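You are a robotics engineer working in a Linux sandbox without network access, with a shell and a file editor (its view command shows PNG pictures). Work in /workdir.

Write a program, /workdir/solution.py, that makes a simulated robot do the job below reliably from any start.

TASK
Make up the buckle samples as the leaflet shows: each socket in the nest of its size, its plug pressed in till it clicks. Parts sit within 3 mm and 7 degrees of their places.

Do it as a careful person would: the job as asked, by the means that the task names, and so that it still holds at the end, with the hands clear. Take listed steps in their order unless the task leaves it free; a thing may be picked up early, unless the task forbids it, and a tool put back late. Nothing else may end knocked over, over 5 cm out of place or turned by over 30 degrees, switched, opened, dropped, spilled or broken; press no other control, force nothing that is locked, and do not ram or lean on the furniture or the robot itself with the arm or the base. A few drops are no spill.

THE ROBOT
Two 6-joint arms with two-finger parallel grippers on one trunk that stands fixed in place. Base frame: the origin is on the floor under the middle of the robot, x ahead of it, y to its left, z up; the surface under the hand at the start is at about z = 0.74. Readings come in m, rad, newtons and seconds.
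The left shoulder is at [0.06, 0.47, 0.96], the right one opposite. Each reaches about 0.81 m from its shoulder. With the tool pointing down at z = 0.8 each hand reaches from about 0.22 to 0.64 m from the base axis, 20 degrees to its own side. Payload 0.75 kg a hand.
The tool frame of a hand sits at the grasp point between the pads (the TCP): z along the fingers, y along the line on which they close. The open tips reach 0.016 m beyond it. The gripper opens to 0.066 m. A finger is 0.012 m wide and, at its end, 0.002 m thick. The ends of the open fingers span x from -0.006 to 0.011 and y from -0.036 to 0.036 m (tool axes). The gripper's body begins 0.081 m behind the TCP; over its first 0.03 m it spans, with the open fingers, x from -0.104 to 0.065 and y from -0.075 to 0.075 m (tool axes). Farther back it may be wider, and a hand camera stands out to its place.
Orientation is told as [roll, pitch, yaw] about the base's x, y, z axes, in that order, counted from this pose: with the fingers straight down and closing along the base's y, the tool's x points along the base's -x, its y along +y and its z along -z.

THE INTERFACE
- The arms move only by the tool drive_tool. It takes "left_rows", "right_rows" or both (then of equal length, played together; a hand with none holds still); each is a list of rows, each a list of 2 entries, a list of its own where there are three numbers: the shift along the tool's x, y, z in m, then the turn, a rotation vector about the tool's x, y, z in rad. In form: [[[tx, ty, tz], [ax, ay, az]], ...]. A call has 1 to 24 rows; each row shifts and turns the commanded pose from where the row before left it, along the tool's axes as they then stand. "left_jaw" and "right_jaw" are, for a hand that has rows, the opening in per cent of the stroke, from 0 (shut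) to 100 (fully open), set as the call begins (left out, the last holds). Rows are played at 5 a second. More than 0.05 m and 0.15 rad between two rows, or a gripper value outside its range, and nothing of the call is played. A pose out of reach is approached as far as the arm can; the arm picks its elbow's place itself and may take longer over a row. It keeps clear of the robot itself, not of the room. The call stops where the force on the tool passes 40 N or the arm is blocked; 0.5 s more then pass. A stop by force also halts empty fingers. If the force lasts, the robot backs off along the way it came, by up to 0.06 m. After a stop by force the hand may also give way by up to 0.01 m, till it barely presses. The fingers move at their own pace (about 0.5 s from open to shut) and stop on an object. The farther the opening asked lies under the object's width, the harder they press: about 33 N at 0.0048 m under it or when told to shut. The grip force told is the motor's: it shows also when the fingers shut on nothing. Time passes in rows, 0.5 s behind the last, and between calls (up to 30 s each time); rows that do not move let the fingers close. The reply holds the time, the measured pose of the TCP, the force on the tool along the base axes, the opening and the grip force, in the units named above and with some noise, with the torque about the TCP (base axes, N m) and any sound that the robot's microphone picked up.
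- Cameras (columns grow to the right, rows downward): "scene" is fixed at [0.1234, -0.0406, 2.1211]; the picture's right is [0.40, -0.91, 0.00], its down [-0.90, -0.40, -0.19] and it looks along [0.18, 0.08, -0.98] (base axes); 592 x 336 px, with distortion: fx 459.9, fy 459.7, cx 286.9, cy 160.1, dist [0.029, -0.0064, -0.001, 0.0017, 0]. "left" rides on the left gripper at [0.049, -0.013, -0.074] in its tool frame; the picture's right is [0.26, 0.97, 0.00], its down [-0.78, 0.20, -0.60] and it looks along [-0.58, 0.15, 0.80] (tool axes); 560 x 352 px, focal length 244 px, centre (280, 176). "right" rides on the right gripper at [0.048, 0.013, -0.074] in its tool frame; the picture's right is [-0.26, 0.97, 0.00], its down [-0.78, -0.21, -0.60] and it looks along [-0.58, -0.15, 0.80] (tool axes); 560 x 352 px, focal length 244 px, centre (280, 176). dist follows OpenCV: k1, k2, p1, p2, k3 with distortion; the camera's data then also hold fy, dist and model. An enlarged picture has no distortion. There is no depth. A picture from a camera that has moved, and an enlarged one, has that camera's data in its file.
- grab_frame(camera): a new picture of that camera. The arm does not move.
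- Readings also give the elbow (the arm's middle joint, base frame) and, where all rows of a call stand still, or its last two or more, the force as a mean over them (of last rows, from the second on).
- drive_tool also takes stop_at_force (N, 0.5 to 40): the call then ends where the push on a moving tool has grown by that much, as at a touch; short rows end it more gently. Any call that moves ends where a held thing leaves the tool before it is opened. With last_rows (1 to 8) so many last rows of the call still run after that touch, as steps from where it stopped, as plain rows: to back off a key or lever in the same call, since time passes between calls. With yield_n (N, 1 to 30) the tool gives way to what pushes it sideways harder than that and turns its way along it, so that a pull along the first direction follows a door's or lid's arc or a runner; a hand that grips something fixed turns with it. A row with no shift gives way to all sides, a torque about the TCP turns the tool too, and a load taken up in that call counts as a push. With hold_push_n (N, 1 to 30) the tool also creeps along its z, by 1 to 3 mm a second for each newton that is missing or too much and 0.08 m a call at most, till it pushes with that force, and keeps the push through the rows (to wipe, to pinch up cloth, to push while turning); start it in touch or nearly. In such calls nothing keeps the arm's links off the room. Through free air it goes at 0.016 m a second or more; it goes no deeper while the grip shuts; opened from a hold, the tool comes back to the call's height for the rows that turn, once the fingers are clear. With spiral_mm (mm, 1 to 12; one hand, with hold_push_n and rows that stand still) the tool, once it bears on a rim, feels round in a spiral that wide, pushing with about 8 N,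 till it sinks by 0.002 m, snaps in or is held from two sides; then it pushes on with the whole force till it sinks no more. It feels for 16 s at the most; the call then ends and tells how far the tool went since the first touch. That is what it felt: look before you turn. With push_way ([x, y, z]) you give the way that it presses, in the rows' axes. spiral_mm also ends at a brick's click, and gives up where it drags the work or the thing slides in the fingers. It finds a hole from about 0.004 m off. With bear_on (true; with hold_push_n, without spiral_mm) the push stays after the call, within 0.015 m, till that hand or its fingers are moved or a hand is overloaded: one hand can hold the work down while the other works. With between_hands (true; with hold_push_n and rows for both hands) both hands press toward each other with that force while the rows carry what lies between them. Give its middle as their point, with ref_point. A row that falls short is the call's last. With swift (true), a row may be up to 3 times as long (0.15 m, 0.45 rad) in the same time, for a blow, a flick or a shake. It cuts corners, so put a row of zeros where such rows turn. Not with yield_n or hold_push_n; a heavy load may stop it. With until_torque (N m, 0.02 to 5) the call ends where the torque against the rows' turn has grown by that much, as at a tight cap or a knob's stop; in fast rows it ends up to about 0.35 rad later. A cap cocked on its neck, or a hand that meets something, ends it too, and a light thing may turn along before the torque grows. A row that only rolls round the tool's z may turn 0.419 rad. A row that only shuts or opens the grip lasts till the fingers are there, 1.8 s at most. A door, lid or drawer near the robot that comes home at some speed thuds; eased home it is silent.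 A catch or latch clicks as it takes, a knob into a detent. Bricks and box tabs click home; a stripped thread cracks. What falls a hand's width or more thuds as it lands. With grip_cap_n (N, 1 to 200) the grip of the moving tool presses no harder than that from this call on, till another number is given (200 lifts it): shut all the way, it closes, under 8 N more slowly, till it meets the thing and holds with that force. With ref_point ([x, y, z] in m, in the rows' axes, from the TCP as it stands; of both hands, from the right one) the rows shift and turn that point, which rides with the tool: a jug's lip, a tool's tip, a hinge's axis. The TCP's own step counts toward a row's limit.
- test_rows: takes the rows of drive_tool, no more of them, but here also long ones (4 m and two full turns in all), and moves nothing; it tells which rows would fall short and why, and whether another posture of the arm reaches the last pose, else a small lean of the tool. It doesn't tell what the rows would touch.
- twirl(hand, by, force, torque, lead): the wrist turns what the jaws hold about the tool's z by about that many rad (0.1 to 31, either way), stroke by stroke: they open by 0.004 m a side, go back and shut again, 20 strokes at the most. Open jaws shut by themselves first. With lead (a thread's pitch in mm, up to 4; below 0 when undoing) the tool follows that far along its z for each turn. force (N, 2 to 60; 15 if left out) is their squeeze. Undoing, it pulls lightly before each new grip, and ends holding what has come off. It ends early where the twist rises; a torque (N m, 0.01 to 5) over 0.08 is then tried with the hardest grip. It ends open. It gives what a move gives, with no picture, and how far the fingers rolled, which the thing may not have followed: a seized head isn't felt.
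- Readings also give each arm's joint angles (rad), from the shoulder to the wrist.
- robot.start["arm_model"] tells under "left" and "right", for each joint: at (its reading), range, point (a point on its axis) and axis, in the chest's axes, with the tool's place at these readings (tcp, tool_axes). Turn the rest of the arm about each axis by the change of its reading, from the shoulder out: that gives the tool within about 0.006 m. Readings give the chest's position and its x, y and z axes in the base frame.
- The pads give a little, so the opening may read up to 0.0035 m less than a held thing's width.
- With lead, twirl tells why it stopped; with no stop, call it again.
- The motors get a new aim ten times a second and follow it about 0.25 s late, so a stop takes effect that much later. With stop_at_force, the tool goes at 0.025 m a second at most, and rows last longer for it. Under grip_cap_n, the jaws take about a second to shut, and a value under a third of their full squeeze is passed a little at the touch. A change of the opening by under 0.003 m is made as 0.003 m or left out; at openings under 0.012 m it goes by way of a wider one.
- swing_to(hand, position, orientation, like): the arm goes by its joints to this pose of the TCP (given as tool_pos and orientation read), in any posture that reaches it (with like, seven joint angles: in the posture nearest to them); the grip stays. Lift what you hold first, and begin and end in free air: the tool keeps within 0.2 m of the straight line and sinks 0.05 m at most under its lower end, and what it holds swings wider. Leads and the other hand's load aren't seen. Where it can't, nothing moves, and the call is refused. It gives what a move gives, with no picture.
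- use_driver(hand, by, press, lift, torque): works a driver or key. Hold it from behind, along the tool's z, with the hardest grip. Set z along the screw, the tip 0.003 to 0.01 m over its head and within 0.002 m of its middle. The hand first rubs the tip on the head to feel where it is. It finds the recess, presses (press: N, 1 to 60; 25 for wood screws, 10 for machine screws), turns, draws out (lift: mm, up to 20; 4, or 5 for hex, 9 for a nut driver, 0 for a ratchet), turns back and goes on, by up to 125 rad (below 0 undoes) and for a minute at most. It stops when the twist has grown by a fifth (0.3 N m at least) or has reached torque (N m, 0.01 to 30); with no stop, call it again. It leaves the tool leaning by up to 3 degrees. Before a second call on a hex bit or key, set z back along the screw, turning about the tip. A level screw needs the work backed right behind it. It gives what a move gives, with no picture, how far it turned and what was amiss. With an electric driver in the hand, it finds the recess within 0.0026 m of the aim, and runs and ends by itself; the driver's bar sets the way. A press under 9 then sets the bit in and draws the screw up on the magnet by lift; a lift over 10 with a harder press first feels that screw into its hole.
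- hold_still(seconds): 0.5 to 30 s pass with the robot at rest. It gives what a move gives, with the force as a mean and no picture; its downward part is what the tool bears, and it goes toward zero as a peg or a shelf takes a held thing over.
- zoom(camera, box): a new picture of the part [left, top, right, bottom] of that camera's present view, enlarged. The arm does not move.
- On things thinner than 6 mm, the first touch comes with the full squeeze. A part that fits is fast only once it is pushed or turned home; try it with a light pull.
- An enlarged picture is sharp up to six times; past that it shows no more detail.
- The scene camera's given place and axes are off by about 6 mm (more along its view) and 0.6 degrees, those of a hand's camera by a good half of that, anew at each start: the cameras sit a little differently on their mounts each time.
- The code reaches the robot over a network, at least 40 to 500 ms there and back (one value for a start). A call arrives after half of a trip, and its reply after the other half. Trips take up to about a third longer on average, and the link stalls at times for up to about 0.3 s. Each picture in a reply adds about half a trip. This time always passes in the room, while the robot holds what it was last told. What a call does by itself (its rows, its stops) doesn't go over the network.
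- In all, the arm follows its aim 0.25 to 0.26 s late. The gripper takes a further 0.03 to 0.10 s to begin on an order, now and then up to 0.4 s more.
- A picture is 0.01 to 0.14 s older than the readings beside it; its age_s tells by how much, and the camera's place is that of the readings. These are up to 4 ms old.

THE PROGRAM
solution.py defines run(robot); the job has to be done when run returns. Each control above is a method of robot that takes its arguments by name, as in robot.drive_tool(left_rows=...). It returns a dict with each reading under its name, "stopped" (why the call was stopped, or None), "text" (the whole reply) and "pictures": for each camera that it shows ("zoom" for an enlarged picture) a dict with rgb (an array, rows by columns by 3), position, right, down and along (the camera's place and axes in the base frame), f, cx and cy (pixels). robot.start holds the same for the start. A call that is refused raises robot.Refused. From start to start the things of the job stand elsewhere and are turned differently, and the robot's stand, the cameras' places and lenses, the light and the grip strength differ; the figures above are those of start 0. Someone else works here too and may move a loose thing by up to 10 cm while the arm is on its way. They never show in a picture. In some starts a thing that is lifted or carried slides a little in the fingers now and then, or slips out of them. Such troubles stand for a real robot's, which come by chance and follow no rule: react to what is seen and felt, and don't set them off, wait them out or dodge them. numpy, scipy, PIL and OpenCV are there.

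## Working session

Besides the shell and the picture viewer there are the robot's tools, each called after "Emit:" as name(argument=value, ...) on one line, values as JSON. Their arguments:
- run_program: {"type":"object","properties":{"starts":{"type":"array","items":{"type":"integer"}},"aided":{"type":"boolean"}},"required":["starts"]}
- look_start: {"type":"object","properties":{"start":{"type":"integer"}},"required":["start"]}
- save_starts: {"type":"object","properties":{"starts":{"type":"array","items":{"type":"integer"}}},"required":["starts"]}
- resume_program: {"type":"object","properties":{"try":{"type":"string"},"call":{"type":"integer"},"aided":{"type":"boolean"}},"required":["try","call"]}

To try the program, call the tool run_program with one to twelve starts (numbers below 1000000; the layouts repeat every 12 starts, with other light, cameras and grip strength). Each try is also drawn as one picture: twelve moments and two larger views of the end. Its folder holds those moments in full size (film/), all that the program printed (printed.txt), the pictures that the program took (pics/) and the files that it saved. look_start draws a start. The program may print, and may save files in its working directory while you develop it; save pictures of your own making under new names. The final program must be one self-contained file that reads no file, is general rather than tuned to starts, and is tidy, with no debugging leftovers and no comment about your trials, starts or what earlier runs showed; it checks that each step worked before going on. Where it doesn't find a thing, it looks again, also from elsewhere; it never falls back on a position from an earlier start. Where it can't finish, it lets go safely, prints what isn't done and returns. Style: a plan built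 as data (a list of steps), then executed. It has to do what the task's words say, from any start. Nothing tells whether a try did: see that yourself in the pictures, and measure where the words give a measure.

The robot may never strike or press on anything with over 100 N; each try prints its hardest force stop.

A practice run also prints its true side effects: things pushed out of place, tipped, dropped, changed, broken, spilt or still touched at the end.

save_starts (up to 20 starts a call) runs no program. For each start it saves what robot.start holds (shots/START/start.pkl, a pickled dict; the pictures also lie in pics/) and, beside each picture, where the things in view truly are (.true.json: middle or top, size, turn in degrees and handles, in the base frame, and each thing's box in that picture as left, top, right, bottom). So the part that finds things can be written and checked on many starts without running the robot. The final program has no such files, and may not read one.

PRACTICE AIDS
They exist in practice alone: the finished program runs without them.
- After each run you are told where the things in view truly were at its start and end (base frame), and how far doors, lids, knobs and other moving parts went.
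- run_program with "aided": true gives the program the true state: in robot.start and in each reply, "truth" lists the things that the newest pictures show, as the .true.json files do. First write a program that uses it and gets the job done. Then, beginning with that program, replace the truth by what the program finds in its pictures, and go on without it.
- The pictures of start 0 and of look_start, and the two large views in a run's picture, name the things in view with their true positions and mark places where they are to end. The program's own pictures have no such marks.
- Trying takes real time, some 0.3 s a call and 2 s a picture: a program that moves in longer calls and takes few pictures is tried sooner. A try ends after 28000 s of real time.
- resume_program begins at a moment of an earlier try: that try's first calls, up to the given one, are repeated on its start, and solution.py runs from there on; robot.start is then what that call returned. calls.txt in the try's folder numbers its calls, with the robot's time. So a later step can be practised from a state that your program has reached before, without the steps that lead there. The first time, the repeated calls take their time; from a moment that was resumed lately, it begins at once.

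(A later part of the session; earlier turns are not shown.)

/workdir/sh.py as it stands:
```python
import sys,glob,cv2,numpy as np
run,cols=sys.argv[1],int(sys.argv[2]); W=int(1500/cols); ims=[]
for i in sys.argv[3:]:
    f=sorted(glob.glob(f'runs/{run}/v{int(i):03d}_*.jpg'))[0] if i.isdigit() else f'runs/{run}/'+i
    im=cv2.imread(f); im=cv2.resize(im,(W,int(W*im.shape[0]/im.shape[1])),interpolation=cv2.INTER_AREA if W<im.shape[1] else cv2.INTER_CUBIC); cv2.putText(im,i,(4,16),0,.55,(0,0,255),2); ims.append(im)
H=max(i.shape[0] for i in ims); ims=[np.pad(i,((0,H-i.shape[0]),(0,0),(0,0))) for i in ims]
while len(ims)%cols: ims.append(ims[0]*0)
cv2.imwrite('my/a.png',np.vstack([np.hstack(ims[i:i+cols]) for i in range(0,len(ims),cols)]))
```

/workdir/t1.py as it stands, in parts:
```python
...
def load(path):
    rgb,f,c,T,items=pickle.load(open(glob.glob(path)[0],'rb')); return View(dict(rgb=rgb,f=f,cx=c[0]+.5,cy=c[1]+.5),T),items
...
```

Emit:
run_program(starts=[24,25,26,27,28,29,30,31,32,33,34,35], aided=true)

```text
start 24: the program ran to its end; ended at 846 s after 558 calls; force stops 0; side effects: none; picture: runs/050_start24/film.png
truly, at the start (base frame, m): white buckle socket middle [0.469, 0.38, 0.76], turned -75.0 degrees; red buckle socket middle [0.351, -0.051, 0.761], turned 15.0 degrees; blue buckle socket middle [0.432, 0.101, 0.762], turned 35.0 degrees; green buckle socket middle [0.416, -0.035, 0.764], turned -74.0 degrees; black buckle socket middle [0.622, -0.068, 0.766], turned 150.0 degrees; white buckle plug middle [0.587, 0.053, 0.745], turned 9.0 degrees; red buckle plug middle [0.294, -0.113, 0.746], turned 38.0 degrees; blue buckle plug middle [0.498, -0.265, 0.778], turned -113.0 degrees; green buckle plug middle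 [0.366, -0.208, 0.777], turned -113.0 degrees; black buckle plug middle [0.454, -0.246, 0.774], turned -113.0 degrees; plug holder middle [0.41, -0.227, 0.758], turned -113.0 degrees; socket holder middle [0.551, 0.245, 0.748], turned -90.0 degrees
truly, at the end (base frame, m): white buckle socket middle [0.542, 0.131, 0.77], turned -90.0 degrees; red buckle socket middle [0.542, 0.079, 0.771], turned -90.0 degrees; blue buckle socket middle [0.542, 0.022, 0.772], turned -90.0 degrees; green buckle socket middle [0.542, -0.042, 0.774], turned -90.0 degrees; black buckle socket middle [0.542, -0.116, 0.776], turned 90.0 degrees; white buckle plug middle [0.542, 0.131, 0.79], turned 90.0 degrees; red buckle plug middle [0.542, 0.079, 0.791], turned 89.0 degrees; blue buckle plug middle [0.542, 0.022, 0.792], turned -90.0 degrees; green buckle plug middle [0.542, -0.042, 0.793], turned 90.0 degrees; black buckle plug middle [0.542, -0.116, 0.796], turned -90.0 degrees
All five buckles are made up.

start 25: the program ran to its end; ended at 1045 s after 653 calls; force stops 0; side effects: none; picture: runs/050_start25/film.png
truly, at the start (base frame, m): white buckle socket middle [0.572, 0.309, 0.76], turned 37.0 degrees; red buckle socket middle [0.651, -0.044, 0.761], turned -126.0 degrees; blue buckle socket middle [0.417, 0.047, 0.762], turned 42.0 degrees; green buckle socket middle [0.371, 0.083, 0.764], turned -86.0 degrees; black buckle socket middle [0.632, 0.269, 0.766], turned 72.0 degrees; white buckle plug middle [0.396, -0.315, 0.745], turned 135.0 degrees; red buckle plug middle [0.477, -0.071, 0.746], turned -5.0 degrees; blue buckle plug middle [0.677, -0.28, 0.778], turned -86.0 degrees; green buckle plug middle [0.533, -0.289, 0.777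], turned -86.0 degrees; black buckle plug middle [0.629, -0.283, 0.774], turned -86.0 degrees; socket holder middle [0.551, 0.195, 0.748], turned -90.0 degrees; plug holder middle [0.581, -0.286, 0.758], turned -86.0 degrees
truly, at the end (base frame, m): white buckle socket middle [0.542, 0.082, 0.77], turned 90.0 degrees; red buckle socket middle [0.542, 0.029, 0.771], turned 90.0 degrees; blue buckle socket middle [0.542, -0.028, 0.772], turned 90.0 degrees; green buckle socket middle [0.542, -0.092, 0.774], turned -90.0 degrees; black buckle socket middle [0.542, -0.166, 0.776], turned 90.0 degrees; white buckle plug middle [0.542, 0.082, 0.79], turned 90.0 degrees; red buckle plug middle [0.542, 0.029, 0.791], turned 90.0 degrees; blue buckle plug middle [0.542, -0.028, 0.792], turned -90.0 degrees; green buckle plug middle [0.542, -0.092, 0.793], turned -90.0 degrees; black buckle plug middle [0.542, -0.166, 0.796], turned -90.0 degrees
All five buckles are made up.

start 26: the program ran to its end; ended at 147 s after 72 calls; force stops 0; side effects: none; picture: runs/050_start26/film.png
truly, at the start (base frame, m): white buckle socket middle [0.607, 0.077, 0.76], turned -16.0 degrees; red buckle socket middle [0.388, 0.151, 0.761], turned -53.0 degrees; blue buckle socket middle [0.458, 0.097, 0.762], turned -90.0 degrees; green buckle socket middle [0.643, 0.026, 0.764], turned -9.0 degrees; black buckle socket middle [0.329, 0.273, 0.766], turned 25.0 degrees; white buckle plug middle [0.706, -0.212, 0.745], turned -85.0 degrees; red buckle plug middle [0.354, -0.006, 0.746], turned 29.0 degrees; blue buckle plug middle [0.561, -0.257, 0.778], turned -74.0 degrees; green buckle plug middle [0.422, -0.295, 0.777], turned -74.0 degrees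; black buckle plug middle [0.514, -0.27, 0.774], turned -74.0 degrees; plug holder middle [0.468, -0.282, 0.758], turned -74.0 degrees; socket holder middle [0.551, 0.245, 0.748], turned -90.0 degrees
truly, at the end (base frame, m): white buckle socket middle [0.607, 0.077, 0.76], turned -16.0 degrees; red buckle socket middle [0.388, 0.151, 0.761], turned -53.0 degrees; blue buckle socket middle [0.458, 0.097, 0.762], turned -90.0 degrees; green buckle socket middle [0.643, 0.026, 0.764], turned -9.0 degrees; black buckle socket middle [0.329, 0.273, 0.766], turned 25.0 degrees; white buckle plug middle [0.706, -0.212, 0.745], turned -85.0 degrees; red buckle plug middle [0.354, -0.006, 0.746], turned 29.0 degrees; blue buckle plug middle [0.561, -0.257, 0.778], turned -74.0 degrees; green buckle plug middle [0.422, -0.295, 0.777], turned -74.0 degrees; black buckle plug middle [0.514, -0.27, 0.774], turned -74.0 degrees
Setback at calibrating the arms: the left hand cannot find the fixture.
Setback at calibrating the arms: the left hand cannot find the fixture.
Setback at calibrating the arms: the left hand cannot find the fixture.
Setback at calibrating the arms: the left hand cannot find the fixture.
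Setback at calibrating the arms: the left hand cannot find the fixture.
Setback at calibrating the arms: the left hand cannot find the fixture.
Not done: calibrating the arms; fetching out parts that would be shut in; the white socket into the 20 mm nest; the white plug into its socket; the red socket into the 25 mm nest; the red plug into its socket; the blue socket into the 32 mm nest; the blue plug into its socket; the green socket into the 38 mm nest; the green plug into its socket; the black socket into the 50 mm nest; the black plug into its socket; clearing the hands.

start 27: the program ran to its end; ended at 1127 s after 650 calls; force stops 0; side effects: none; picture: runs/050_start27/film.png
truly, at the start (base frame, m): white buckle socket middle [0.43, -0.018, 0.76], turned 54.0 degrees; red buckle socket middle [0.438, 0.13, 0.761], turned 158.0 degrees; blue buckle socket middle [0.506, 0.359, 0.762], turned 36.0 degrees; green buckle socket middle [0.29, 0.099, 0.764], turned 148.0 degrees; black buckle socket middle [0.63, 0.147, 0.766], turned -64.0 degrees; white buckle plug middle [0.621, -0.03, 0.745], turned -165.0 degrees; red buckle plug middle [0.41, -0.256, 0.746], turned 179.0 degrees; blue buckle plug middle [0.661, -0.274, 0.778], turned -102.0 degrees; green buckle plug middle [0.52, -0.243, 0.777], turned -102.0 degrees; black buckle plug middle [0.614, -0.263, 0.774], turned -102.0 degrees; plug holder middle [0.567, -0.253, 0.758], turned -102.0 degrees; socket holder middle [0.551, 0.245, 0.748], turned -90.0 degrees
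truly, at the end (base frame, m): white buckle socket middle [0.542, 0.131, 0.77], turned 90.0 degrees; red buckle socket middle [0.542, 0.08, 0.771], turned 90.0 degrees; blue buckle socket middle [0.542, 0.021, 0.772], turned 90.0 degrees; green buckle socket middle [0.542, -0.043, 0.774], turned -90.0 degrees; black buckle socket middle [0.542, -0.116, 0.776], turned -90.0 degrees; white buckle plug middle [0.542, 0.131, 0.79], turned 90.0 degrees; red buckle plug middle [0.542, 0.08, 0.791], turned 90.0 degrees; blue buckle plug middle [0.542, 0.021, 0.792], turned -90.0 degrees; green buckle plug middle [0.542, -0.043, 0.793], turned -90.0 degrees; black buckle plug middle [0.542, -0.116, 0.796], turned -90.0 degrees
All five buckles are made up.

start 28: the program ran to its end; ended at 1080 s after 535 calls; force stops 0; side effects: none; picture: runs/050_start28/film.png
truly, at the start (base frame, m): white buckle socket middle [0.609, 0.065, 0.76], turned -110.0 degrees; red buckle socket middle [0.377, 0.191, 0.761], turned -99.0 degrees; blue buckle socket middle [0.51, 0.368, 0.762], turned -158.0 degrees; green buckle socket middle [0.617, -0.029, 0.764], turned -41.0 degrees; black buckle socket middle [0.472, -0.004, 0.766], turned 112.0 degrees; white buckle plug middle [0.483, -0.102, 0.745], turned 175.0 degrees; red buckle plug middle [0.463, -0.361, 0.746], turned -88.0 degrees; blue buckle plug middle [0.589, -0.244, 0.778], turned -77.0 degrees; green buckle plug middle [0.449, -0.278, 0.777], turned -77.0 degrees; black buckle plug middle [0.542, -0.255, 0.774], turned -77.0 degrees; socket holder middle [0.551, 0.245, 0.748], turned -90.0 degrees; plug holder middle [0.495, -0.267, 0.758], turned -77.0 degrees
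truly, at the end (base frame, m): white buckle socket middle [0.542, 0.131, 0.77], turned -90.0 degrees; red buckle socket middle [0.542, 0.079, 0.771], turned -90.0 degrees; blue buckle socket middle [0.542, 0.022, 0.772], turned -90.0 degrees; green buckle socket middle [0.542, -0.043, 0.774], turned -90.0 degrees; black buckle socket middle [0.542, -0.116, 0.776], turned 90.0 degrees; white buckle plug middle [0.542, 0.131, 0.79], turned 90.0 degrees; red buckle plug middle [0.542, 0.079, 0.791], turned -90.0 degrees; blue buckle plug middle [0.542, 0.022, 0.792], turned -90.0 degrees; green buckle plug middle [0.542, -0.043, 0.793], turned 90.0 degrees; black buckle plug middle [0.542, -0.116, 0.796], turned -90.0 degrees
Setback at the white socket into the 20 mm nest: the left hand did not get round the white socket.
Setback at the white socket into the 20 mm nest: the white socket is no longer where it was.
Setback at the white socket into the 20 mm nest: the white socket is no longer where it was.
All five buckles are made up.

start 29: the program ran to its end; ended at 1160 s after 688 calls; force stops 0; side effects: none; picture: runs/050_start29/film.png
truly, at the start (base frame, m): white buckle socket middle [0.445, -0.025, 0.76], turned 40.0 degrees; red buckle socket middle [0.638, 0.007, 0.761], turned -44.0 degrees; blue buckle socket middle [0.344, 0.075, 0.762], turned 176.0 degrees; green buckle socket middle [0.613, 0.09, 0.764], turned 107.0 degrees; black buckle socket middle [0.287, 0.212, 0.766], turned -26.0 degrees; white buckle plug middle [0.491, -0.271, 0.745], turned 85.0 degrees; red buckle plug middle [0.422, 0.107, 0.746], turned 121.0 degrees; blue buckle plug middle [0.66, -0.174, 0.778], turned -90.0 degrees; green buckle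 plug middle [0.516, -0.174, 0.777], turned -90.0 degrees; black buckle plug middle [0.612, -0.174, 0.774], turned -90.0 degrees; socket holder middle [0.551, 0.295, 0.748], turned -90.0 degrees; plug holder middle [0.564, -0.174, 0.758], turned -90.0 degrees
truly, at the end (base frame, m): white buckle socket middle [0.542, 0.181, 0.77], turned 90.0 degrees; red buckle socket middle [0.542, 0.13, 0.771], turned -90.0 degrees; blue buckle socket middle [0.542, 0.071, 0.772], turned 90.0 degrees; green buckle socket middle [0.542, 0.007, 0.774], turned -89.0 degrees; black buckle socket middle [0.542, -0.066, 0.776], turned -90.0 degrees; white buckle plug middle [0.542, 0.181, 0.79], turned 90.0 degrees; red buckle plug middle [0.542, 0.13, 0.791], turned 89.0 degrees; blue buckle plug middle [0.542, 0.071, 0.792], turned -90.0 degrees; green buckle plug middle [0.542, 0.007, 0.793], turned -89.0 degrees; black buckle plug middle [0.542, -0.066, 0.796], turned -90.0 degrees
All five buckles are made up.

start 30: the program ran to its end; ended at 1195 s after 637 calls; force stops 0; side effects: none; picture: runs/050_start30/film.png
truly, at the start (base frame, m): white buckle socket middle [0.61, 0.13, 0.76], turned 150.0 degrees; red buckle socket middle [0.67, 0.151, 0.761], turned 143.0 degrees; blue buckle socket middle [0.463, 0.028, 0.762], turned -54.0 degrees; green buckle socket middle [0.37, 0.274, 0.764], turned 132.0 degrees; black buckle socket middle [0.352, 0.129, 0.766], turned 31.0 degrees; white buckle plug middle [0.383, -0.27, 0.745], turned 10.0 degrees; red buckle plug middle [0.431, -0.096, 0.746], turned -7.0 degrees; blue buckle plug middle [0.646, -0.193, 0.778], turned -65.0 degrees; green buckle plug middle [0.515, -0.254, 0.777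], turned -65.0 degrees; black buckle plug middle [0.602, -0.213, 0.774], turned -65.0 degrees; plug holder middle [0.559, -0.234, 0.758], turned -65.0 degrees; socket holder middle [0.551, 0.245, 0.748], turned -90.0 degrees
truly, at the end (base frame, m): white buckle socket middle [0.542, 0.131, 0.77], turned 90.0 degrees; red buckle socket middle [0.542, 0.079, 0.771], turned 90.0 degrees; blue buckle socket middle [0.542, 0.021, 0.772], turned -90.0 degrees; green buckle socket middle [0.542, -0.043, 0.774], turned -90.0 degrees; black buckle socket middle [0.542, -0.116, 0.776], turned 91.0 degrees; white buckle plug middle [0.542, 0.131, 0.79], turned 90.0 degrees; red buckle plug middle [0.542, 0.079, 0.791], turned 90.0 degrees; blue buckle plug middle [0.542, 0.021, 0.792], turned -90.0 degrees; green buckle plug middle [0.542, -0.043, 0.793], turned 90.0 degrees; black buckle plug middle [0.542, -0.116, 0.796], turned -89.0 degrees
Setback at the blue plug into its socket: the blue plug is no longer where it was.
All five buckles are made up.

start 31: the program ran to its end; ended at 902 s after 566 calls; force stops 0; side effects: none; picture: runs/050_start31/film.png
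truly, at the start (base frame, m): white buckle socket middle [0.374, 0.113, 0.76], turned 83.0 degrees; red buckle socket middle [0.663, 0.412, 0.761], turned -76.0 degrees; blue buckle socket middle [0.452, 0.398, 0.762], turned -11.0 degrees; green buckle socket middle [0.455, 0.205, 0.764], turned 30.0 degrees; black buckle socket middle [0.404, 0.055, 0.766], turned -151.0 degrees; white buckle plug middle [0.636, -0.057, 0.745], turned 74.0 degrees; red buckle plug middle [0.425, -0.102, 0.746], turned -31.0 degrees; blue buckle plug middle [0.633, -0.223, 0.778], turned -88.0 degrees; green buckle plug middle [0.489, -0.227, 0.777], turned -88.0 degrees; black buckle plug middle [0.585, -0.224, 0.774], turned -88.0 degrees; socket holder middle [0.551, 0.295, 0.748], turned -90.0 degrees; buckle leaflet middle [0.805, 0.091, 0.873], turned -84.0 degrees
truly, at the end (base frame, m): white buckle socket middle [0.542, 0.181, 0.77], turned 89.0 degrees; red buckle socket middle [0.542, 0.129, 0.771], turned -90.0 degrees; blue buckle socket middle [0.542, 0.072, 0.772], turned 89.0 degrees; green buckle socket middle [0.542, 0.008, 0.774], turned 90.0 degrees; black buckle socket middle [0.542, -0.065, 0.776], turned -90.0 degrees; white buckle plug middle [0.542, 0.181, 0.79], turned 90.0 degrees; red buckle plug middle [0.542, 0.129, 0.791], turned 90.0 degrees; blue buckle plug middle [0.542, 0.072, 0.792], turned -91.0 degrees; green buckle plug middle [0.542, 0.008, 0.793], turned -90.0 degrees; black buckle plug middle [0.542, -0.065, 0.796], turned -90.0 degrees
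All five buckles are made up.

start 32: the program ran to its end; ended at 969 s after 541 calls; force stops 0; side effects: none; picture: runs/050_start32/film.png
truly, at the start (base frame, m): white buckle socket middle [0.442, 0.211, 0.76], turned -57.0 degrees; red buckle socket middle [0.317, 0.389, 0.761], turned -161.0 degrees; blue buckle socket middle [0.656, 0.212, 0.762], turned -163.0 degrees; green buckle socket middle [0.649, 0.491, 0.764], turned -88.0 degrees; black buckle socket middle [0.316, 0.16, 0.766], turned -41.0 degrees; white buckle plug middle [0.476, 0.282, 0.745], turned 141.0 degrees; red buckle plug middle [0.363, 0.045, 0.746], turned 124.0 degrees; blue buckle plug middle [0.648, -0.018, 0.778], turned -67.0 degrees; green buckle plug middle [0.515, -0.074, 0.777], turned -67.0 degrees; black buckle plug middle [0.604, -0.037, 0.774], turned -67.0 degrees; socket holder middle [0.529, 0.429, 0.748], turned -71.0 degrees; buckle leaflet middle [0.819, 0.204, 0.873], turned -93.0 degrees; plug holder middle [0.559, -0.056, 0.758], turned -67.0 degrees
truly, at the end (base frame, m): white buckle socket middle [0.542, 0.331, 0.77], turned -90.0 degrees; red buckle socket middle [0.542, 0.279, 0.771], turned 90.0 degrees; blue buckle socket middle [0.542, 0.221, 0.772], turned 90.0 degrees; green buckle socket middle [0.542, 0.157, 0.774], turned 90.0 degrees; black buckle socket middle [0.542, 0.084, 0.776], turned 90.0 degrees; white buckle plug middle [0.542, 0.331, 0.79], turned 90.0 degrees; red buckle plug middle [0.542, 0.279, 0.791], turned 90.0 degrees; blue buckle plug middle [0.542, 0.221, 0.792], turned -90.0 degrees; green buckle plug middle [0.542, 0.157, 0.793], turned -90.0 degrees; black buckle plug middle [0.542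, 0.084, 0.796], turned -90.0 degrees
All five buckles are made up.

start 33: the program ran to its end; ended at 951 s after 560 calls; force stops 0; side effects: none; picture: runs/050_start33/film.png
truly, at the start (base frame, m): white buckle socket middle [0.475, 0.266, 0.76], turned 179.0 degrees; red buckle socket middle [0.597, 0.301, 0.761], turned 127.0 degrees; blue buckle socket middle [0.358, 0.261, 0.762], turned 176.0 degrees; green buckle socket middle [0.408, 0.144, 0.764], turned -155.0 degrees; black buckle socket middle [0.593, 0.099, 0.766], turned -87.0 degrees; white buckle plug middle [0.45, -0.173, 0.745], turned -60.0 degrees; red buckle plug middle [0.432, -0.094, 0.746], turned -103.0 degrees; blue buckle plug middle [0.641, -0.369, 0.778], turned -119.0 degrees; green buckle plug middle [0.515, -0.3, 0.777], turned -119.0 degrees; black buckle plug middle [0.599, -0.346, 0.774], turned -119.0 degrees; socket holder middle [0.551, 0.195, 0.748], turned -90.0 degrees
truly, at the end (base frame, m): white buckle socket middle [0.542, 0.081, 0.77], turned -90.0 degrees; red buckle socket middle [0.542, 0.029, 0.771], turned 90.0 degrees; blue buckle socket middle [0.542, -0.029, 0.772], turned -89.0 degrees; green buckle socket middle [0.542, -0.093, 0.774], turned -90.0 degrees; black buckle socket middle [0.542, -0.166, 0.776], turned -90.0 degrees; white buckle plug middle [0.542, 0.081, 0.79], turned 90.0 degrees; red buckle plug middle [0.542, 0.029, 0.791], turned 90.0 degrees; blue buckle plug middle [0.542, -0.029, 0.792], turned -89.0 degrees; green buckle plug middle [0.542, -0.093, 0.793], turned -90.0 degrees; black buckle plug middle [0.542, -0.166, 0.796], turned -90.0 degrees
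All five buckles are made up.

start 34: the program ran to its end; ended at 826 s after 570 calls; force stops 0; side effects: none; picture: runs/050_start34/film.png
truly, at the start (base frame, m): white buckle socket middle [0.427, -0.109, 0.76], turned 36.0 degrees; red buckle socket middle [0.348, 0.151, 0.761], turned -126.0 degrees; blue buckle socket middle [0.454, 0.091, 0.762], turned -60.0 degrees; green buckle socket middle [0.29, 0.151, 0.764], turned -110.0 degrees; black buckle socket middle [0.628, -0.13, 0.766], turned 4.0 degrees; white buckle plug middle [0.498, -0.231, 0.745], turned -91.0 degrees; red buckle plug middle [0.387, -0.218, 0.746], turned 34.0 degrees; blue buckle plug middle [0.61, -0.351, 0.778], turned -101.0 degrees; green buckle plug middle [0.468, -0.323, 0.777], turned -101.0 degrees; black buckle plug middle [0.563, -0.342, 0.774], turned -101.0 degrees; plug holder middle [0.515, -0.332, 0.758], turned -101.0 degrees; socket holder middle [0.551, 0.195, 0.748], turned -90.0 degrees
truly, at the end (base frame, m): white buckle socket middle [0.542, 0.081, 0.77], turned 90.0 degrees; red buckle socket middle [0.542, 0.029, 0.771], turned 90.0 degrees; blue buckle socket middle [0.542, -0.029, 0.772], turned -90.0 degrees; green buckle socket middle [0.542, -0.093, 0.774], turned -90.0 degrees; black buckle socket middle [0.542, -0.166, 0.776], turned 90.0 degrees; white buckle plug middle [0.542, 0.081, 0.79], turned 90.0 degrees; red buckle plug middle [0.542, 0.029, 0.791], turned 90.0 degrees; blue buckle plug middle [0.542, -0.029, 0.792], turned -90.0 degrees; green buckle plug middle [0.542, -0.093, 0.793], turned -90.0 degrees; black buckle plug middle [0.542, -0.166, 0.796], turned -90.0 degrees
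All five buckles are made up.

start 35: the program ran to its end; ended at 260 s after 117 calls; force stops 0; side effects: none; picture: runs/050_start35/film.png
truly, at the start (base frame, m): white buckle socket middle [0.309, 0.193, 0.76], turned 27.0 degrees; red buckle socket middle [0.401, 0.06, 0.761], turned -25.0 degrees; blue buckle socket middle [0.447, -0.023, 0.762], turned 112.0 degrees; green buckle socket middle [0.657, 0.1, 0.764], turned 96.0 degrees; black buckle socket middle [0.447, 0.156, 0.766], turned -166.0 degrees; white buckle plug middle [0.389, -0.117, 0.745], turned -157.0 degrees; red buckle plug middle [0.515, -0.275, 0.746], turned -84.0 degrees; blue buckle plug middle [0.683, -0.159, 0.778], turned -82.0 degrees; green buckle plug middle [0.54, -0.18, 0.777], turned -82.0 degrees; black buckle plug middle [0.635, -0.166, 0.774], turned -82.0 degrees; socket holder middle [0.551, 0.295, 0.748], turned -90.0 degrees
truly, at the end (base frame, m): white buckle socket middle [0.309, 0.193, 0.76], turned 27.0 degrees; red buckle socket middle [0.401, 0.06, 0.761], turned -25.0 degrees; blue buckle socket middle [0.447, -0.023, 0.762], turned 112.0 degrees; green buckle socket middle [0.657, 0.1, 0.764], turned 96.0 degrees; black buckle socket middle [0.447, 0.156, 0.766], turned -166.0 degrees; white buckle plug middle [0.389, -0.117, 0.745], turned -157.0 degrees; red buckle plug middle [0.515, -0.275, 0.746], turned -84.0 degrees; blue buckle plug middle [0.683, -0.159, 0.778], turned -82.0 degrees; green buckle plug middle [0.54, -0.18, 0.777], turned -82.0 degrees; black buckle plug middle [0.635, -0.166, 0.774], turned -82.0 degrees
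Setback at the white socket into the 20 mm nest: the white socket is no longer where it was.
Setback at the white socket into the 20 mm nest: the white socket is no longer where it was.
Setback at the white socket into the 20 mm nest: the white socket is no longer where it was.
Setback at the white socket into the 20 mm nest: the white socket is no longer where it was.
Setback at the white socket into the 20 mm nest: the white socket is no longer where it was.
Setback at the white socket into the 20 mm nest: the white socket is no longer where it was.
Not done: the white socket into the 20 mm nest; the white plug into its socket; the red socket into the 25 mm nest; the red plug into its socket; the blue socket into the 32 mm nest; the blue plug into its socket; the green socket into the 38 mm nest; the green plug into its socket; the black socket into the 50 mm nest; the black plug into its socket; clearing the hands.
```

```bash
cd /workdir; grep -v TEXT runs/050_start26/log.txt | head -24 | cut -c1-170; echo; grep -v TEXT runs/050_start35/log.txt | head -40 | cut -c1-190
```

```text
c16 v1 stock t6.6 missing ['blue plug', 'black plug'] low []
c19    v2 calibrate_mount fit fingers 0.98 88 [2.5 -1.1 -7.2 | -0.2 -0.0 0.2]
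c19    v3 calibrate_mount fit fingers 0.49 94 [0.3 1.0 -2.5 | -0.1 0.0 0.1]
c19    v4 calibrate_mount fit fingers 0.50 96 [-0.1 1.4 -1.5 | -0.1 0.0 0.1]
c19    v5 calibrate_mount search fingers 0.98 88 [2.5 -1.1 -7.2 | -0.2 -0.0 0.2]
c20    v6 see search fixture 0.32 956 [0.5 9.7 9.1 | -0.5 0.4 0.5]
c23    v7 see search fixture 0.31 1276 [-5.3 -1.7 -3.4 | 0.6 0.7 0.6]
c23 !! calibrate Setback the left hand cannot find the fixture
c23 -- recover real 56 cpu 9
c23 -- let_go real 56 cpu 9
c24   jaws 74.0 -> 66.0, 0 N
c28    v8 calibrate_mount fit fingers 0.98 88 [0.0 0.0 -0.0 | -0.0 -0.0 0.0]
c28    v9 calibrate_mount fit fingers 0.98 88 [0.0 0.0 -0.0 | -0.0 -0.0 0.0]
c28    v10 calibrate_mount fit fingers 0.98 88 [0.0 0.0 -0.0 | -0.0 -0.0 0.0]
c28    v11 calibrate_mount search fingers 0.98 88 [0.0 0.0 -0.0 | -0.0 -0.0 0.0]
c29    v12 see search fixture 0.34 1045 [-14.5 33.3 -35.9 | 1.7 -4.7 -4.5]
c32    v13 see search fixture 0.32 1257 [-6.5 -4.1 -2.2 | 0.3 0.3 -0.2]
c32 !! calibrate Setback the left hand cannot find the fixture
c32 -- recover real 68 cpu 11
c32 -- let_go real 68 cpu 11
c33   jaws 74.0 -> 66.0, 0 N
c37    v14 calibrate_mount fit fingers 0.97 88 [-0.0 0.0 0.0 | -0.0 -0.0 0.0]
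c37    v15 calibrate_mount fit fingers 0.97 88 [-0.0 0.0 0.0 | -0.0 -0.0 0.0]
c37    v16 calibrate_mount fit fingers 0.97 88 [-0.0 0.0 0.0 | -0.0 -0.0 0.0]

c17 v1 stock t7.1 missing ['red socket', 'blue socket', 'green socket', 'black socket', 'black plug'] low []
c19    v2 calibrate_mount fit fingers 0.99 99 [0.5 -2.2 0.1 | 0.0 -0.0 0.1]
c19    v3 calibrate_mount fit fingers 0.99 99 [0.5 -2.2 0.1 | 0.0 -0.0 0.1]
c19    v4 calibrate_mount fit fingers 0.99 99 [0.5 -2.2 0.1 | 0.0 -0.0 0.1]
c19    v5 calibrate_mount search fingers 0.99 99 [0.5 -2.2 0.1 | 0.0 -0.0 0.1]
c20    v6 see search fixture 0.71 1188 [-0.5 -8.5 4.1 | 0.8 -1.5 -0.7]
c22    v7 see search fixture 0.86 1214 [-5.4 0.7 -3.2 | 0.4 0.6 0.5]
c24    v8 see search fixture 0.83 992 [1.2 -0.3 0.3 | 0.0 0.0 -0.1]
c29    v9 calibrate_mount fit fingers 0.99 95 [-0.8 -0.1 -2.6 | 0.1 -0.1 -0.1]
c29    v10 calibrate_mount fit fingers 0.99 95 [-0.8 -0.1 -2.6 | 0.1 -0.1 -0.1]
c29    v11 calibrate_mount fit fingers 0.99 95 [-0.8 -0.1 -2.6 | 0.1 -0.1 -0.1]
c29    v12 calibrate_mount search fingers 0.98 95 [-0.8 -0.1 -2.6 | 0.1 -0.1 -0.1]
c30    v13 see search fixture 0.78 1096 [-3.5 8.9 5.9 | 0.8 0.9 0.8]
c32    v14 see search fixture 0.88 1533 [-5.2 -5.9 3.0 | -0.1 0.8 0.7]
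c34    v15 see search fixture 0.69 589 [1.2 0.2 -1.5 | 0.0 -0.2 0.2]
c36 offsets [[3.0, 2.0, 3.0, -8.0, 22.0, 20.0], [4.0, 2.0, 4.0, -7.0, 12.0, 20.0]] [0.5284 0.0497 0.751 ]
c36 -- clear_way real 80 cpu 12
c41 v16 stock t6.5 missing ['red socket', 'blue socket', 'green socket', 'black socket', 'black plug'] low []
c41 -- seat white socket real 132 cpu 22
c46 v17 stock t7.0 missing ['red socket', 'blue socket', 'green socket', 'black socket', 'black plug'] low []
c46 PICK white socket left E skew0 op+12 [40 lo q 0.52 2.25 1.88 0.49 -2.57] [50 hi q 0.69 1.77 1.63 0.55 0.96] c1.8 t0.0 at [0.408 0.217 0.745] up 1
c49    v18 see search white socket 0.07 336 [-17.1 0.6 -2.8 | 0.1 4.9 -0.4]
c49    v19 see search white socket 0.05 284 [3.1 0.9 -12.1 | 0.3 3.9 0.2]
c49    v20 see search white socket 0.01 278 [-2.7 0.2 0.1 | -0.0 -0.8 -0.1]
c49    v21 see search white socket 0.01 286 [-0.4 0.1 -0.0 | 0.0 0.3 -0.0]
c49 !! move Setback the white socket is no longer where it was
c49 !! seat Setback the white socket is no longer where it was
c49 -- recover real 182 cpu 31
c49 -- let_go real 182 cpu 31
c50   jaws 74.0 -> 66.0, 0 N
c51 -- seat white socket real 184 cpu 31
c59 v22 stock t7.7 missing ['red socket', 'blue socket', 'green socket', 'black socket', 'black plug'] low []
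c59 PICK white socket left E skew0 op+12 [30 hi q 1.05 0.85 -0.56 1.17 -1.60] [30 hi q 0.67 1.58 0.62 0.56 1.99] c1.0 t0.0 at [0.663 0.383 0.76 ] up 2
c62    v23 see search white socket 0.01 318 [-0.5 0.1 -0.1 | 0.0 0.0 0.2]
c62    v24 see search white socket 0.01 286 [0.0 1.1 1.0 | 0.2 -0.0 0.0]
c62    v25 see search white socket 0.01 286 [0.0 -0.2 -0.3 | 0.4 -0.0 0.0]
c62 !! move Setback the white socket is no longer where it was
c62 !! seat Setback the white socket is no longer where it was
c62 -- recover real 238 cpu 41
c62 -- let_go real 238 cpu 41
```

```bash
cd /workdir; python3 sh.py 050_start26 2 6 7; cp my/a.png my/b.png; python3 sh.py 050_start35 1 1
```

```text
(no output)
```

View /workdir/my/b.png

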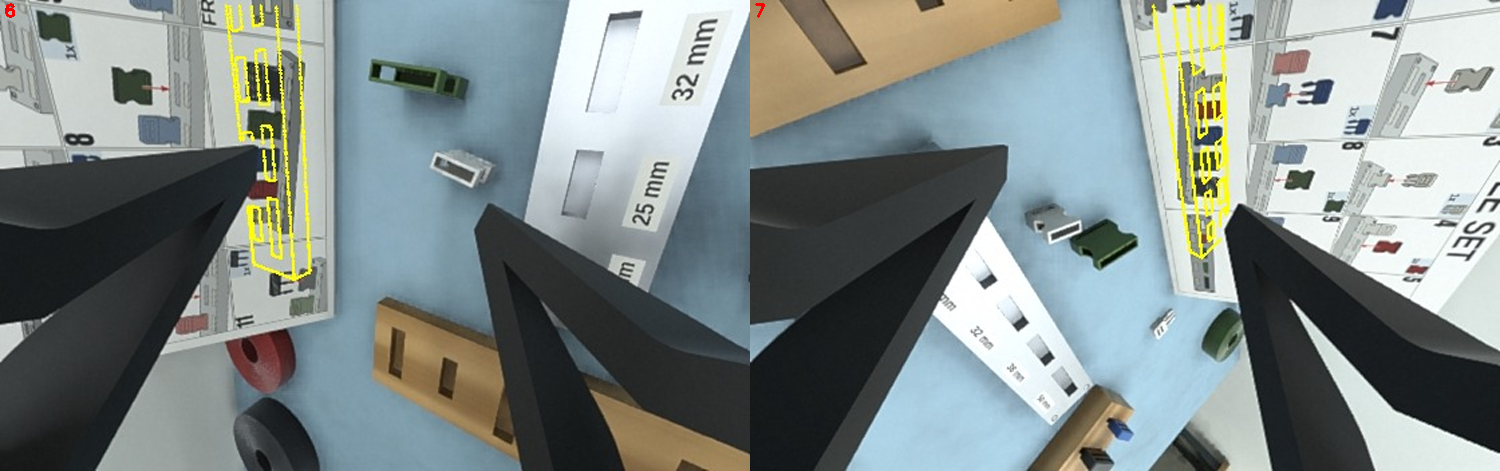

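View /workdir/my/a.png

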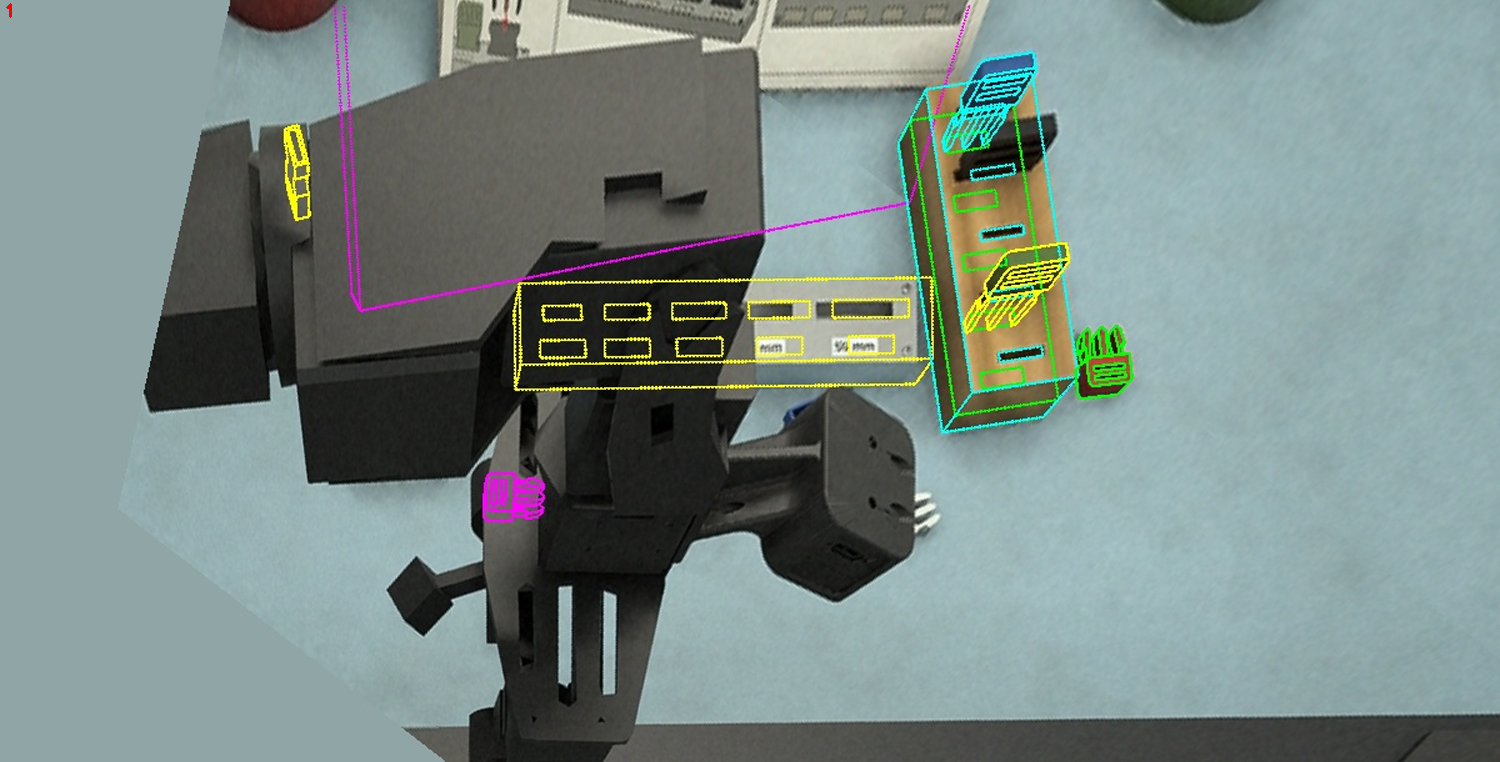

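```bash
cd /workdir; head -8 runs/050_start35/trace.txt runs/050_start26/trace.txt | cut -c1-150; ls runs/050_start35/pics | head -12; python3 - <<'EOF'
import cv2,glob,pickle,numpy as np
ims=[]
for s in (26,35):
    st=pickle.load(open(f'runs/050_start{s}/start.pkl','rb')); p=st['pictures']['scene']; print(s,p['position'],p['along'],p['f'])
    f=sorted(glob.glob(f'runs/050_start{s}/pics/*zoom.png'))[0]
    ims.append(np.hstack([cv2.resize(p['rgb'][:,:,::-1],(740,420)),cv2.resize(cv2.imread(f),(740,420))]))
cv2.imwrite('my/a.png',np.vstack(ims))
for d in sorted(glob.glob('runs/0[35][0-9]_start*/start.pkl')):
    p=pickle.load(open(d,'rb'))['pictures']['scene']; print(d[5:16],np.round(p['position'],2),end=' ; ')
EOF
```

```text
==> runs/050_start35/trace.txt <==
c1 l 0 q -1.566 -0.489 2.000 -0.003 1.637 -0.007 p 0.061 0.260 1.071 F 0 -4 4 w 66.0
c2 r 0 q 1.560 -0.490 2.002 0.002 1.641 -0.007 p 0.062 -0.261 1.071 F 2 4 3 w 66.0
c8 l 20 q -0.384 0.112 1.796 0.019 1.108 1.114 p 0.433 0.323 0.955 F -7 3 -2 w 66.0
c11 l 20 q -1.566 -0.522 1.997 -0.000 1.639 0.007 p 0.061 0.264 1.079 F 2 -5 3 w 66.0
c12 l 0 q -1.567 -0.501 2.004 -0.000 1.641 0.005 p 0.061 0.262 1.073 F -0 -1 5 w 66.0
c18 l 24 q -0.925 0.864 0.843 0.557 1.361 0.869 p 0.493 0.067 0.898 F -9 13 -0 w 66.0
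c21 l 22 q -0.351 0.344 1.777 -0.798 0.955 0.248 p 0.444 0.205 0.908 F 8 -4 -2 w 66.0
c23 l 22 q -0.808 0.251 1.915 0.819 0.663 -0.209 p 0.445 0.197 0.909 F 5 -4 -2 w 66.0

==> runs/050_start26/trace.txt <==
c1 l 0 q -1.562 -0.485 1.997 -0.002 1.644 -0.005 p 0.062 0.260 1.071 F 1 -5 4 w 66.0
c2 r 0 q 1.564 -0.489 2.002 0.000 1.639 0.005 p 0.062 -0.261 1.070 F 1 5 3 w 66.0
c17 l 24 q -0.752 0.602 1.258 0.194 0.661 -1.909 p 0.531 0.062 0.928 F -8 9 -0 w 66.0
c18 l 3 q -0.682 0.698 1.185 0.209 0.592 -2.065 p 0.578 0.079 0.905 F -9 8 1 w 66.0
c21 l 24 q -0.630 0.536 1.450 0.517 0.543 0.422 p 0.574 0.158 0.916 F 8 -7 -3 w 66.0
c22 l 7 q -0.614 0.490 1.522 0.600 0.529 1.044 p 0.571 0.179 0.920 F 9 -8 -2 w 66.0
c24 l 3 q -0.614 0.489 1.524 0.600 0.529 1.044 p 0.571 0.179 0.920 F 8 -7 -2 w 66.0
c25 l 7 q -0.634 0.387 1.593 0.586 0.565 1.044 p 0.548 0.185 0.946 F 8 -6 -1 w 66.0
000_left.json
000_left.png
000_right.json
000_right.png
000_scene.json
000_scene.png
004_zoom.json
004_zoom.png
005_zoom.json
005_zoom.png
006_zoom.json
006_zoom.png
26 [ 0.0997 -0.2365  2.0966] [ 0.2413  0.2505 -0.9376] 465.2
35 [-0.1908  0.3528  1.5051] [ 0.5788 -0.4462 -0.6826] 448.1
033_start13 [0.32 0.09 1.75] ; 033_start14 [-0.05 -0.22  2.05] ; 033_start16 [0.21 0.21 1.74] ; 033_start17 [ 0.11 -0.09  2.12] ; 033_start18 [ 0.15 -0.16  2.05] ; 033_start21 [ 0.18 -0.22  1.93] ; 033_start22 [0.33 0.08 1.69] ; 033_start23 [ 0.3  -0.06  1.8 ] ; 050_start24 [0.08 0.01 2.11] ; 050_start25 [ 0.26 -0.01  1.74] ; 050_start26 [ 0.1  -0.24  2.1 ] ; 050_start27 [0.13 0.26 2.08] ; 050_start28 [0.3  0.71 1.41] ; 050_start29 [ 0.24 -0.2   1.77] ; 050_start30 [ 0.2  -0.04  2.07] ; 050_start31 [ 0.1  -0.35  1.91] ; 050_start32 [-0.03  0.2   2.06] ; 050_start33 [ 0.31 -0.08  1.8 ] ; 050_start34 [ 0.35 -0.07  1.71] ; 050_start35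 [-0.19  0.35  1.51] ; 
```

View /workdir/my/a.png

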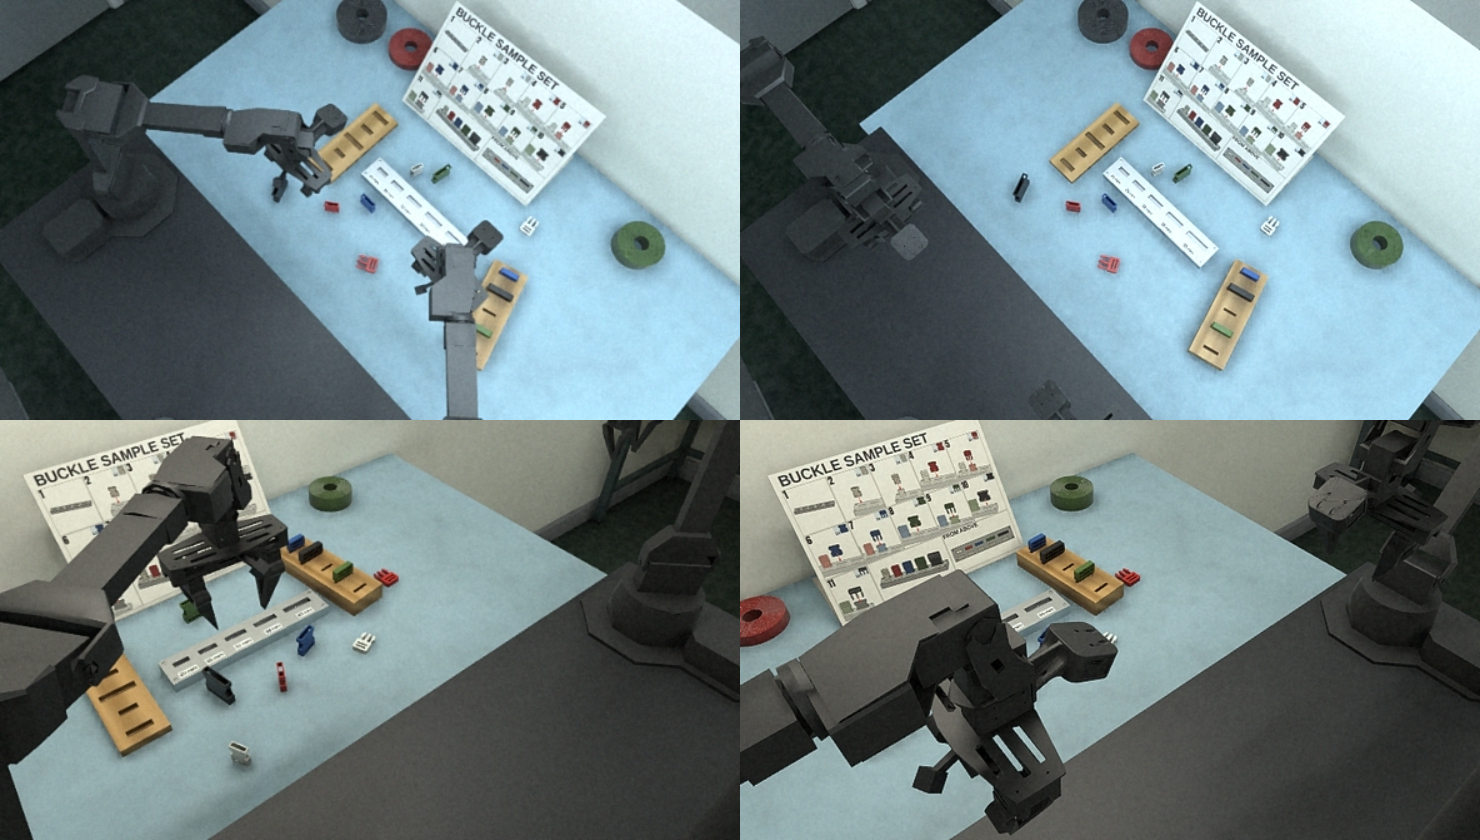

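Emit:
save_starts(starts=[100,101,102,103,104,105,106,107,108,109,110,111,112,113,114,115,116,117,118,119])

```text
shots/100: start.pkl, pics/000_scene.true.json, pics/000_right.true.json, pics/000_left.true.json
shots/101: start.pkl, pics/000_scene.true.json, pics/000_right.true.json, pics/000_left.true.json
shots/102: start.pkl, pics/000_scene.true.json, pics/000_right.true.json, pics/000_left.true.json
shots/103: start.pkl, pics/000_scene.true.json, pics/000_right.true.json, pics/000_left.true.json
shots/104: start.pkl, pics/000_scene.true.json, pics/000_right.true.json, pics/000_left.true.json
shots/105: start.pkl, pics/000_scene.true.json, pics/000_right.true.json, pics/000_left.true.json
shots/106: start.pkl, pics/000_scene.true.json, pics/000_right.true.json, pics/000_left.true.json
shots/107: start.pkl, pics/000_scene.true.json, pics/000_right.true.json, pics/000_left.true.json
shots/108: start.pkl, pics/000_scene.true.json, pics/000_right.true.json, pics/000_left.true.json
shots/109: start.pkl, pics/000_scene.true.json, pics/000_right.true.json, pics/000_left.true.json
shots/110: start.pkl, pics/000_scene.true.json, pics/000_right.true.json, pics/000_left.true.json
shots/111: start.pkl, pics/000_scene.true.json, pics/000_right.true.json, pics/000_left.true.json
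shots/112: start.pkl, pics/000_scene.true.json, pics/000_right.true.json, pics/000_left.true.json
shots/113: start.pkl, pics/000_scene.true.json, pics/000_right.true.json, pics/000_left.true.json
shots/114: start.pkl, pics/000_scene.true.json, pics/000_right.true.json, pics/000_left.true.json
shots/115: start.pkl, pics/000_scene.true.json, pics/000_right.true.json, pics/000_left.true.json
shots/116: start.pkl, pics/000_scene.true.json, pics/000_right.true.json, pics/000_left.true.json
shots/117: start.pkl, pics/000_scene.true.json, pics/000_right.true.json, pics/000_left.true.json
shots/118: start.pkl, pics/000_scene.true.json, pics/000_right.true.json, pics/000_left.true.json
shots/119: start.pkl, pics/000_scene.true.json, pics/000_right.true.json, pics/000_left.true.json
```

```bash
cd /workdir; ls shots | tr '\n' ' '; ls shots/100 shots/100/pics
```

```text
0 1 10 100 101 102 103 104 105 106 107 108 109 11 110 111 112 113 114 115 116 117 118 119 2 3 4 5 6 7 8 9 shots/100:
pics
start.pkl

shots/100/pics:
000_left.json
000_left.png
000_left.true.json
000_right.json
000_right.png
000_right.true.json
000_scene.json
000_scene.png
000_scene.true.json
```

Emit:
save_starts(starts=[120,121,122,123,124,125,126,127,128,129,130,131,132,133,134,135,136,137,138,139])

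```text
shots/120: start.pkl, pics/000_scene.true.json, pics/000_right.true.json, pics/000_left.true.json
shots/121: start.pkl, pics/000_scene.true.json, pics/000_right.true.json, pics/000_left.true.json
shots/122: start.pkl, pics/000_scene.true.json, pics/000_right.true.json, pics/000_left.true.json
shots/123: start.pkl, pics/000_scene.true.json, pics/000_right.true.json, pics/000_left.true.json
shots/124: start.pkl, pics/000_scene.true.json, pics/000_right.true.json, pics/000_left.true.json
shots/125: start.pkl, pics/000_scene.true.json, pics/000_right.true.json, pics/000_left.true.json
shots/126: start.pkl, pics/000_scene.true.json, pics/000_right.true.json, pics/000_left.true.json
shots/127: start.pkl, pics/000_scene.true.json, pics/000_right.true.json, pics/000_left.true.json
shots/128: start.pkl, pics/000_scene.true.json, pics/000_right.true.json, pics/000_left.true.json
shots/129: start.pkl, pics/000_scene.true.json, pics/000_right.true.json, pics/000_left.true.json
shots/130: start.pkl, pics/000_scene.true.json, pics/000_right.true.json, pics/000_left.true.json
shots/131: start.pkl, pics/000_scene.true.json, pics/000_right.true.json, pics/000_left.true.json
shots/132: start.pkl, pics/000_scene.true.json, pics/000_right.true.json, pics/000_left.true.json
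shots/133: start.pkl, pics/000_scene.true.json, pics/000_right.true.json, pics/000_left.true.json
shots/134: start.pkl, pics/000_scene.true.json, pics/000_right.true.json, pics/000_left.true.json
shots/135: start.pkl, pics/000_scene.true.json, pics/000_right.true.json, pics/000_left.true.json
shots/136: start.pkl, pics/000_scene.true.json, pics/000_right.true.json, pics/000_left.true.json
shots/137: start.pkl, pics/000_scene.true.json, pics/000_right.true.json, pics/000_left.true.json
shots/138: start.pkl, pics/000_scene.true.json, pics/000_right.true.json, pics/000_left.true.json
shots/139: start.pkl, pics/000_scene.true.json, pics/000_right.true.json, pics/000_left.true.json
```

Emit:
save_starts(starts=[140,141,142,143,144,145,146,147,148,149,150,151,152,153,154,155,156,157,158,159])

```text
shots/140: start.pkl, pics/000_scene.true.json, pics/000_right.true.json, pics/000_left.true.json
shots/141: start.pkl, pics/000_scene.true.json, pics/000_right.true.json, pics/000_left.true.json
shots/142: start.pkl, pics/000_scene.true.json, pics/000_right.true.json, pics/000_left.true.json
shots/143: start.pkl, pics/000_scene.true.json, pics/000_right.true.json, pics/000_left.true.json
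shots/144: start.pkl, pics/000_scene.true.json, pics/000_right.true.json, pics/000_left.true.json
shots/145: start.pkl, pics/000_scene.true.json, pics/000_right.true.json, pics/000_left.true.json
shots/146: start.pkl, pics/000_scene.true.json, pics/000_right.true.json, pics/000_left.true.json
shots/147: start.pkl, pics/000_scene.true.json, pics/000_right.true.json, pics/000_left.true.json
shots/148: start.pkl, pics/000_scene.true.json, pics/000_right.true.json, pics/000_left.true.json
shots/149: start.pkl, pics/000_scene.true.json, pics/000_right.true.json, pics/000_left.true.json
shots/150: start.pkl, pics/000_scene.true.json, pics/000_right.true.json, pics/000_left.true.json
shots/151: start.pkl, pics/000_scene.true.json, pics/000_right.true.json, pics/000_left.true.json
shots/152: start.pkl, pics/000_scene.true.json, pics/000_right.true.json, pics/000_left.true.json
shots/153: start.pkl, pics/000_scene.true.json, pics/000_right.true.json, pics/000_left.true.json
shots/154: start.pkl, pics/000_scene.true.json, pics/000_right.true.json, pics/000_left.true.json
shots/155: start.pkl, pics/000_scene.true.json, pics/000_right.true.json, pics/000_left.true.json
shots/156: start.pkl, pics/000_scene.true.json, pics/000_right.true.json, pics/000_left.true.json
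shots/157: start.pkl, pics/000_scene.true.json, pics/000_right.true.json, pics/000_left.true.json
shots/158: start.pkl, pics/000_scene.true.json, pics/000_right.true.json, pics/000_left.true.json
shots/159: start.pkl, pics/000_scene.true.json, pics/000_right.true.json, pics/000_left.true.json
```

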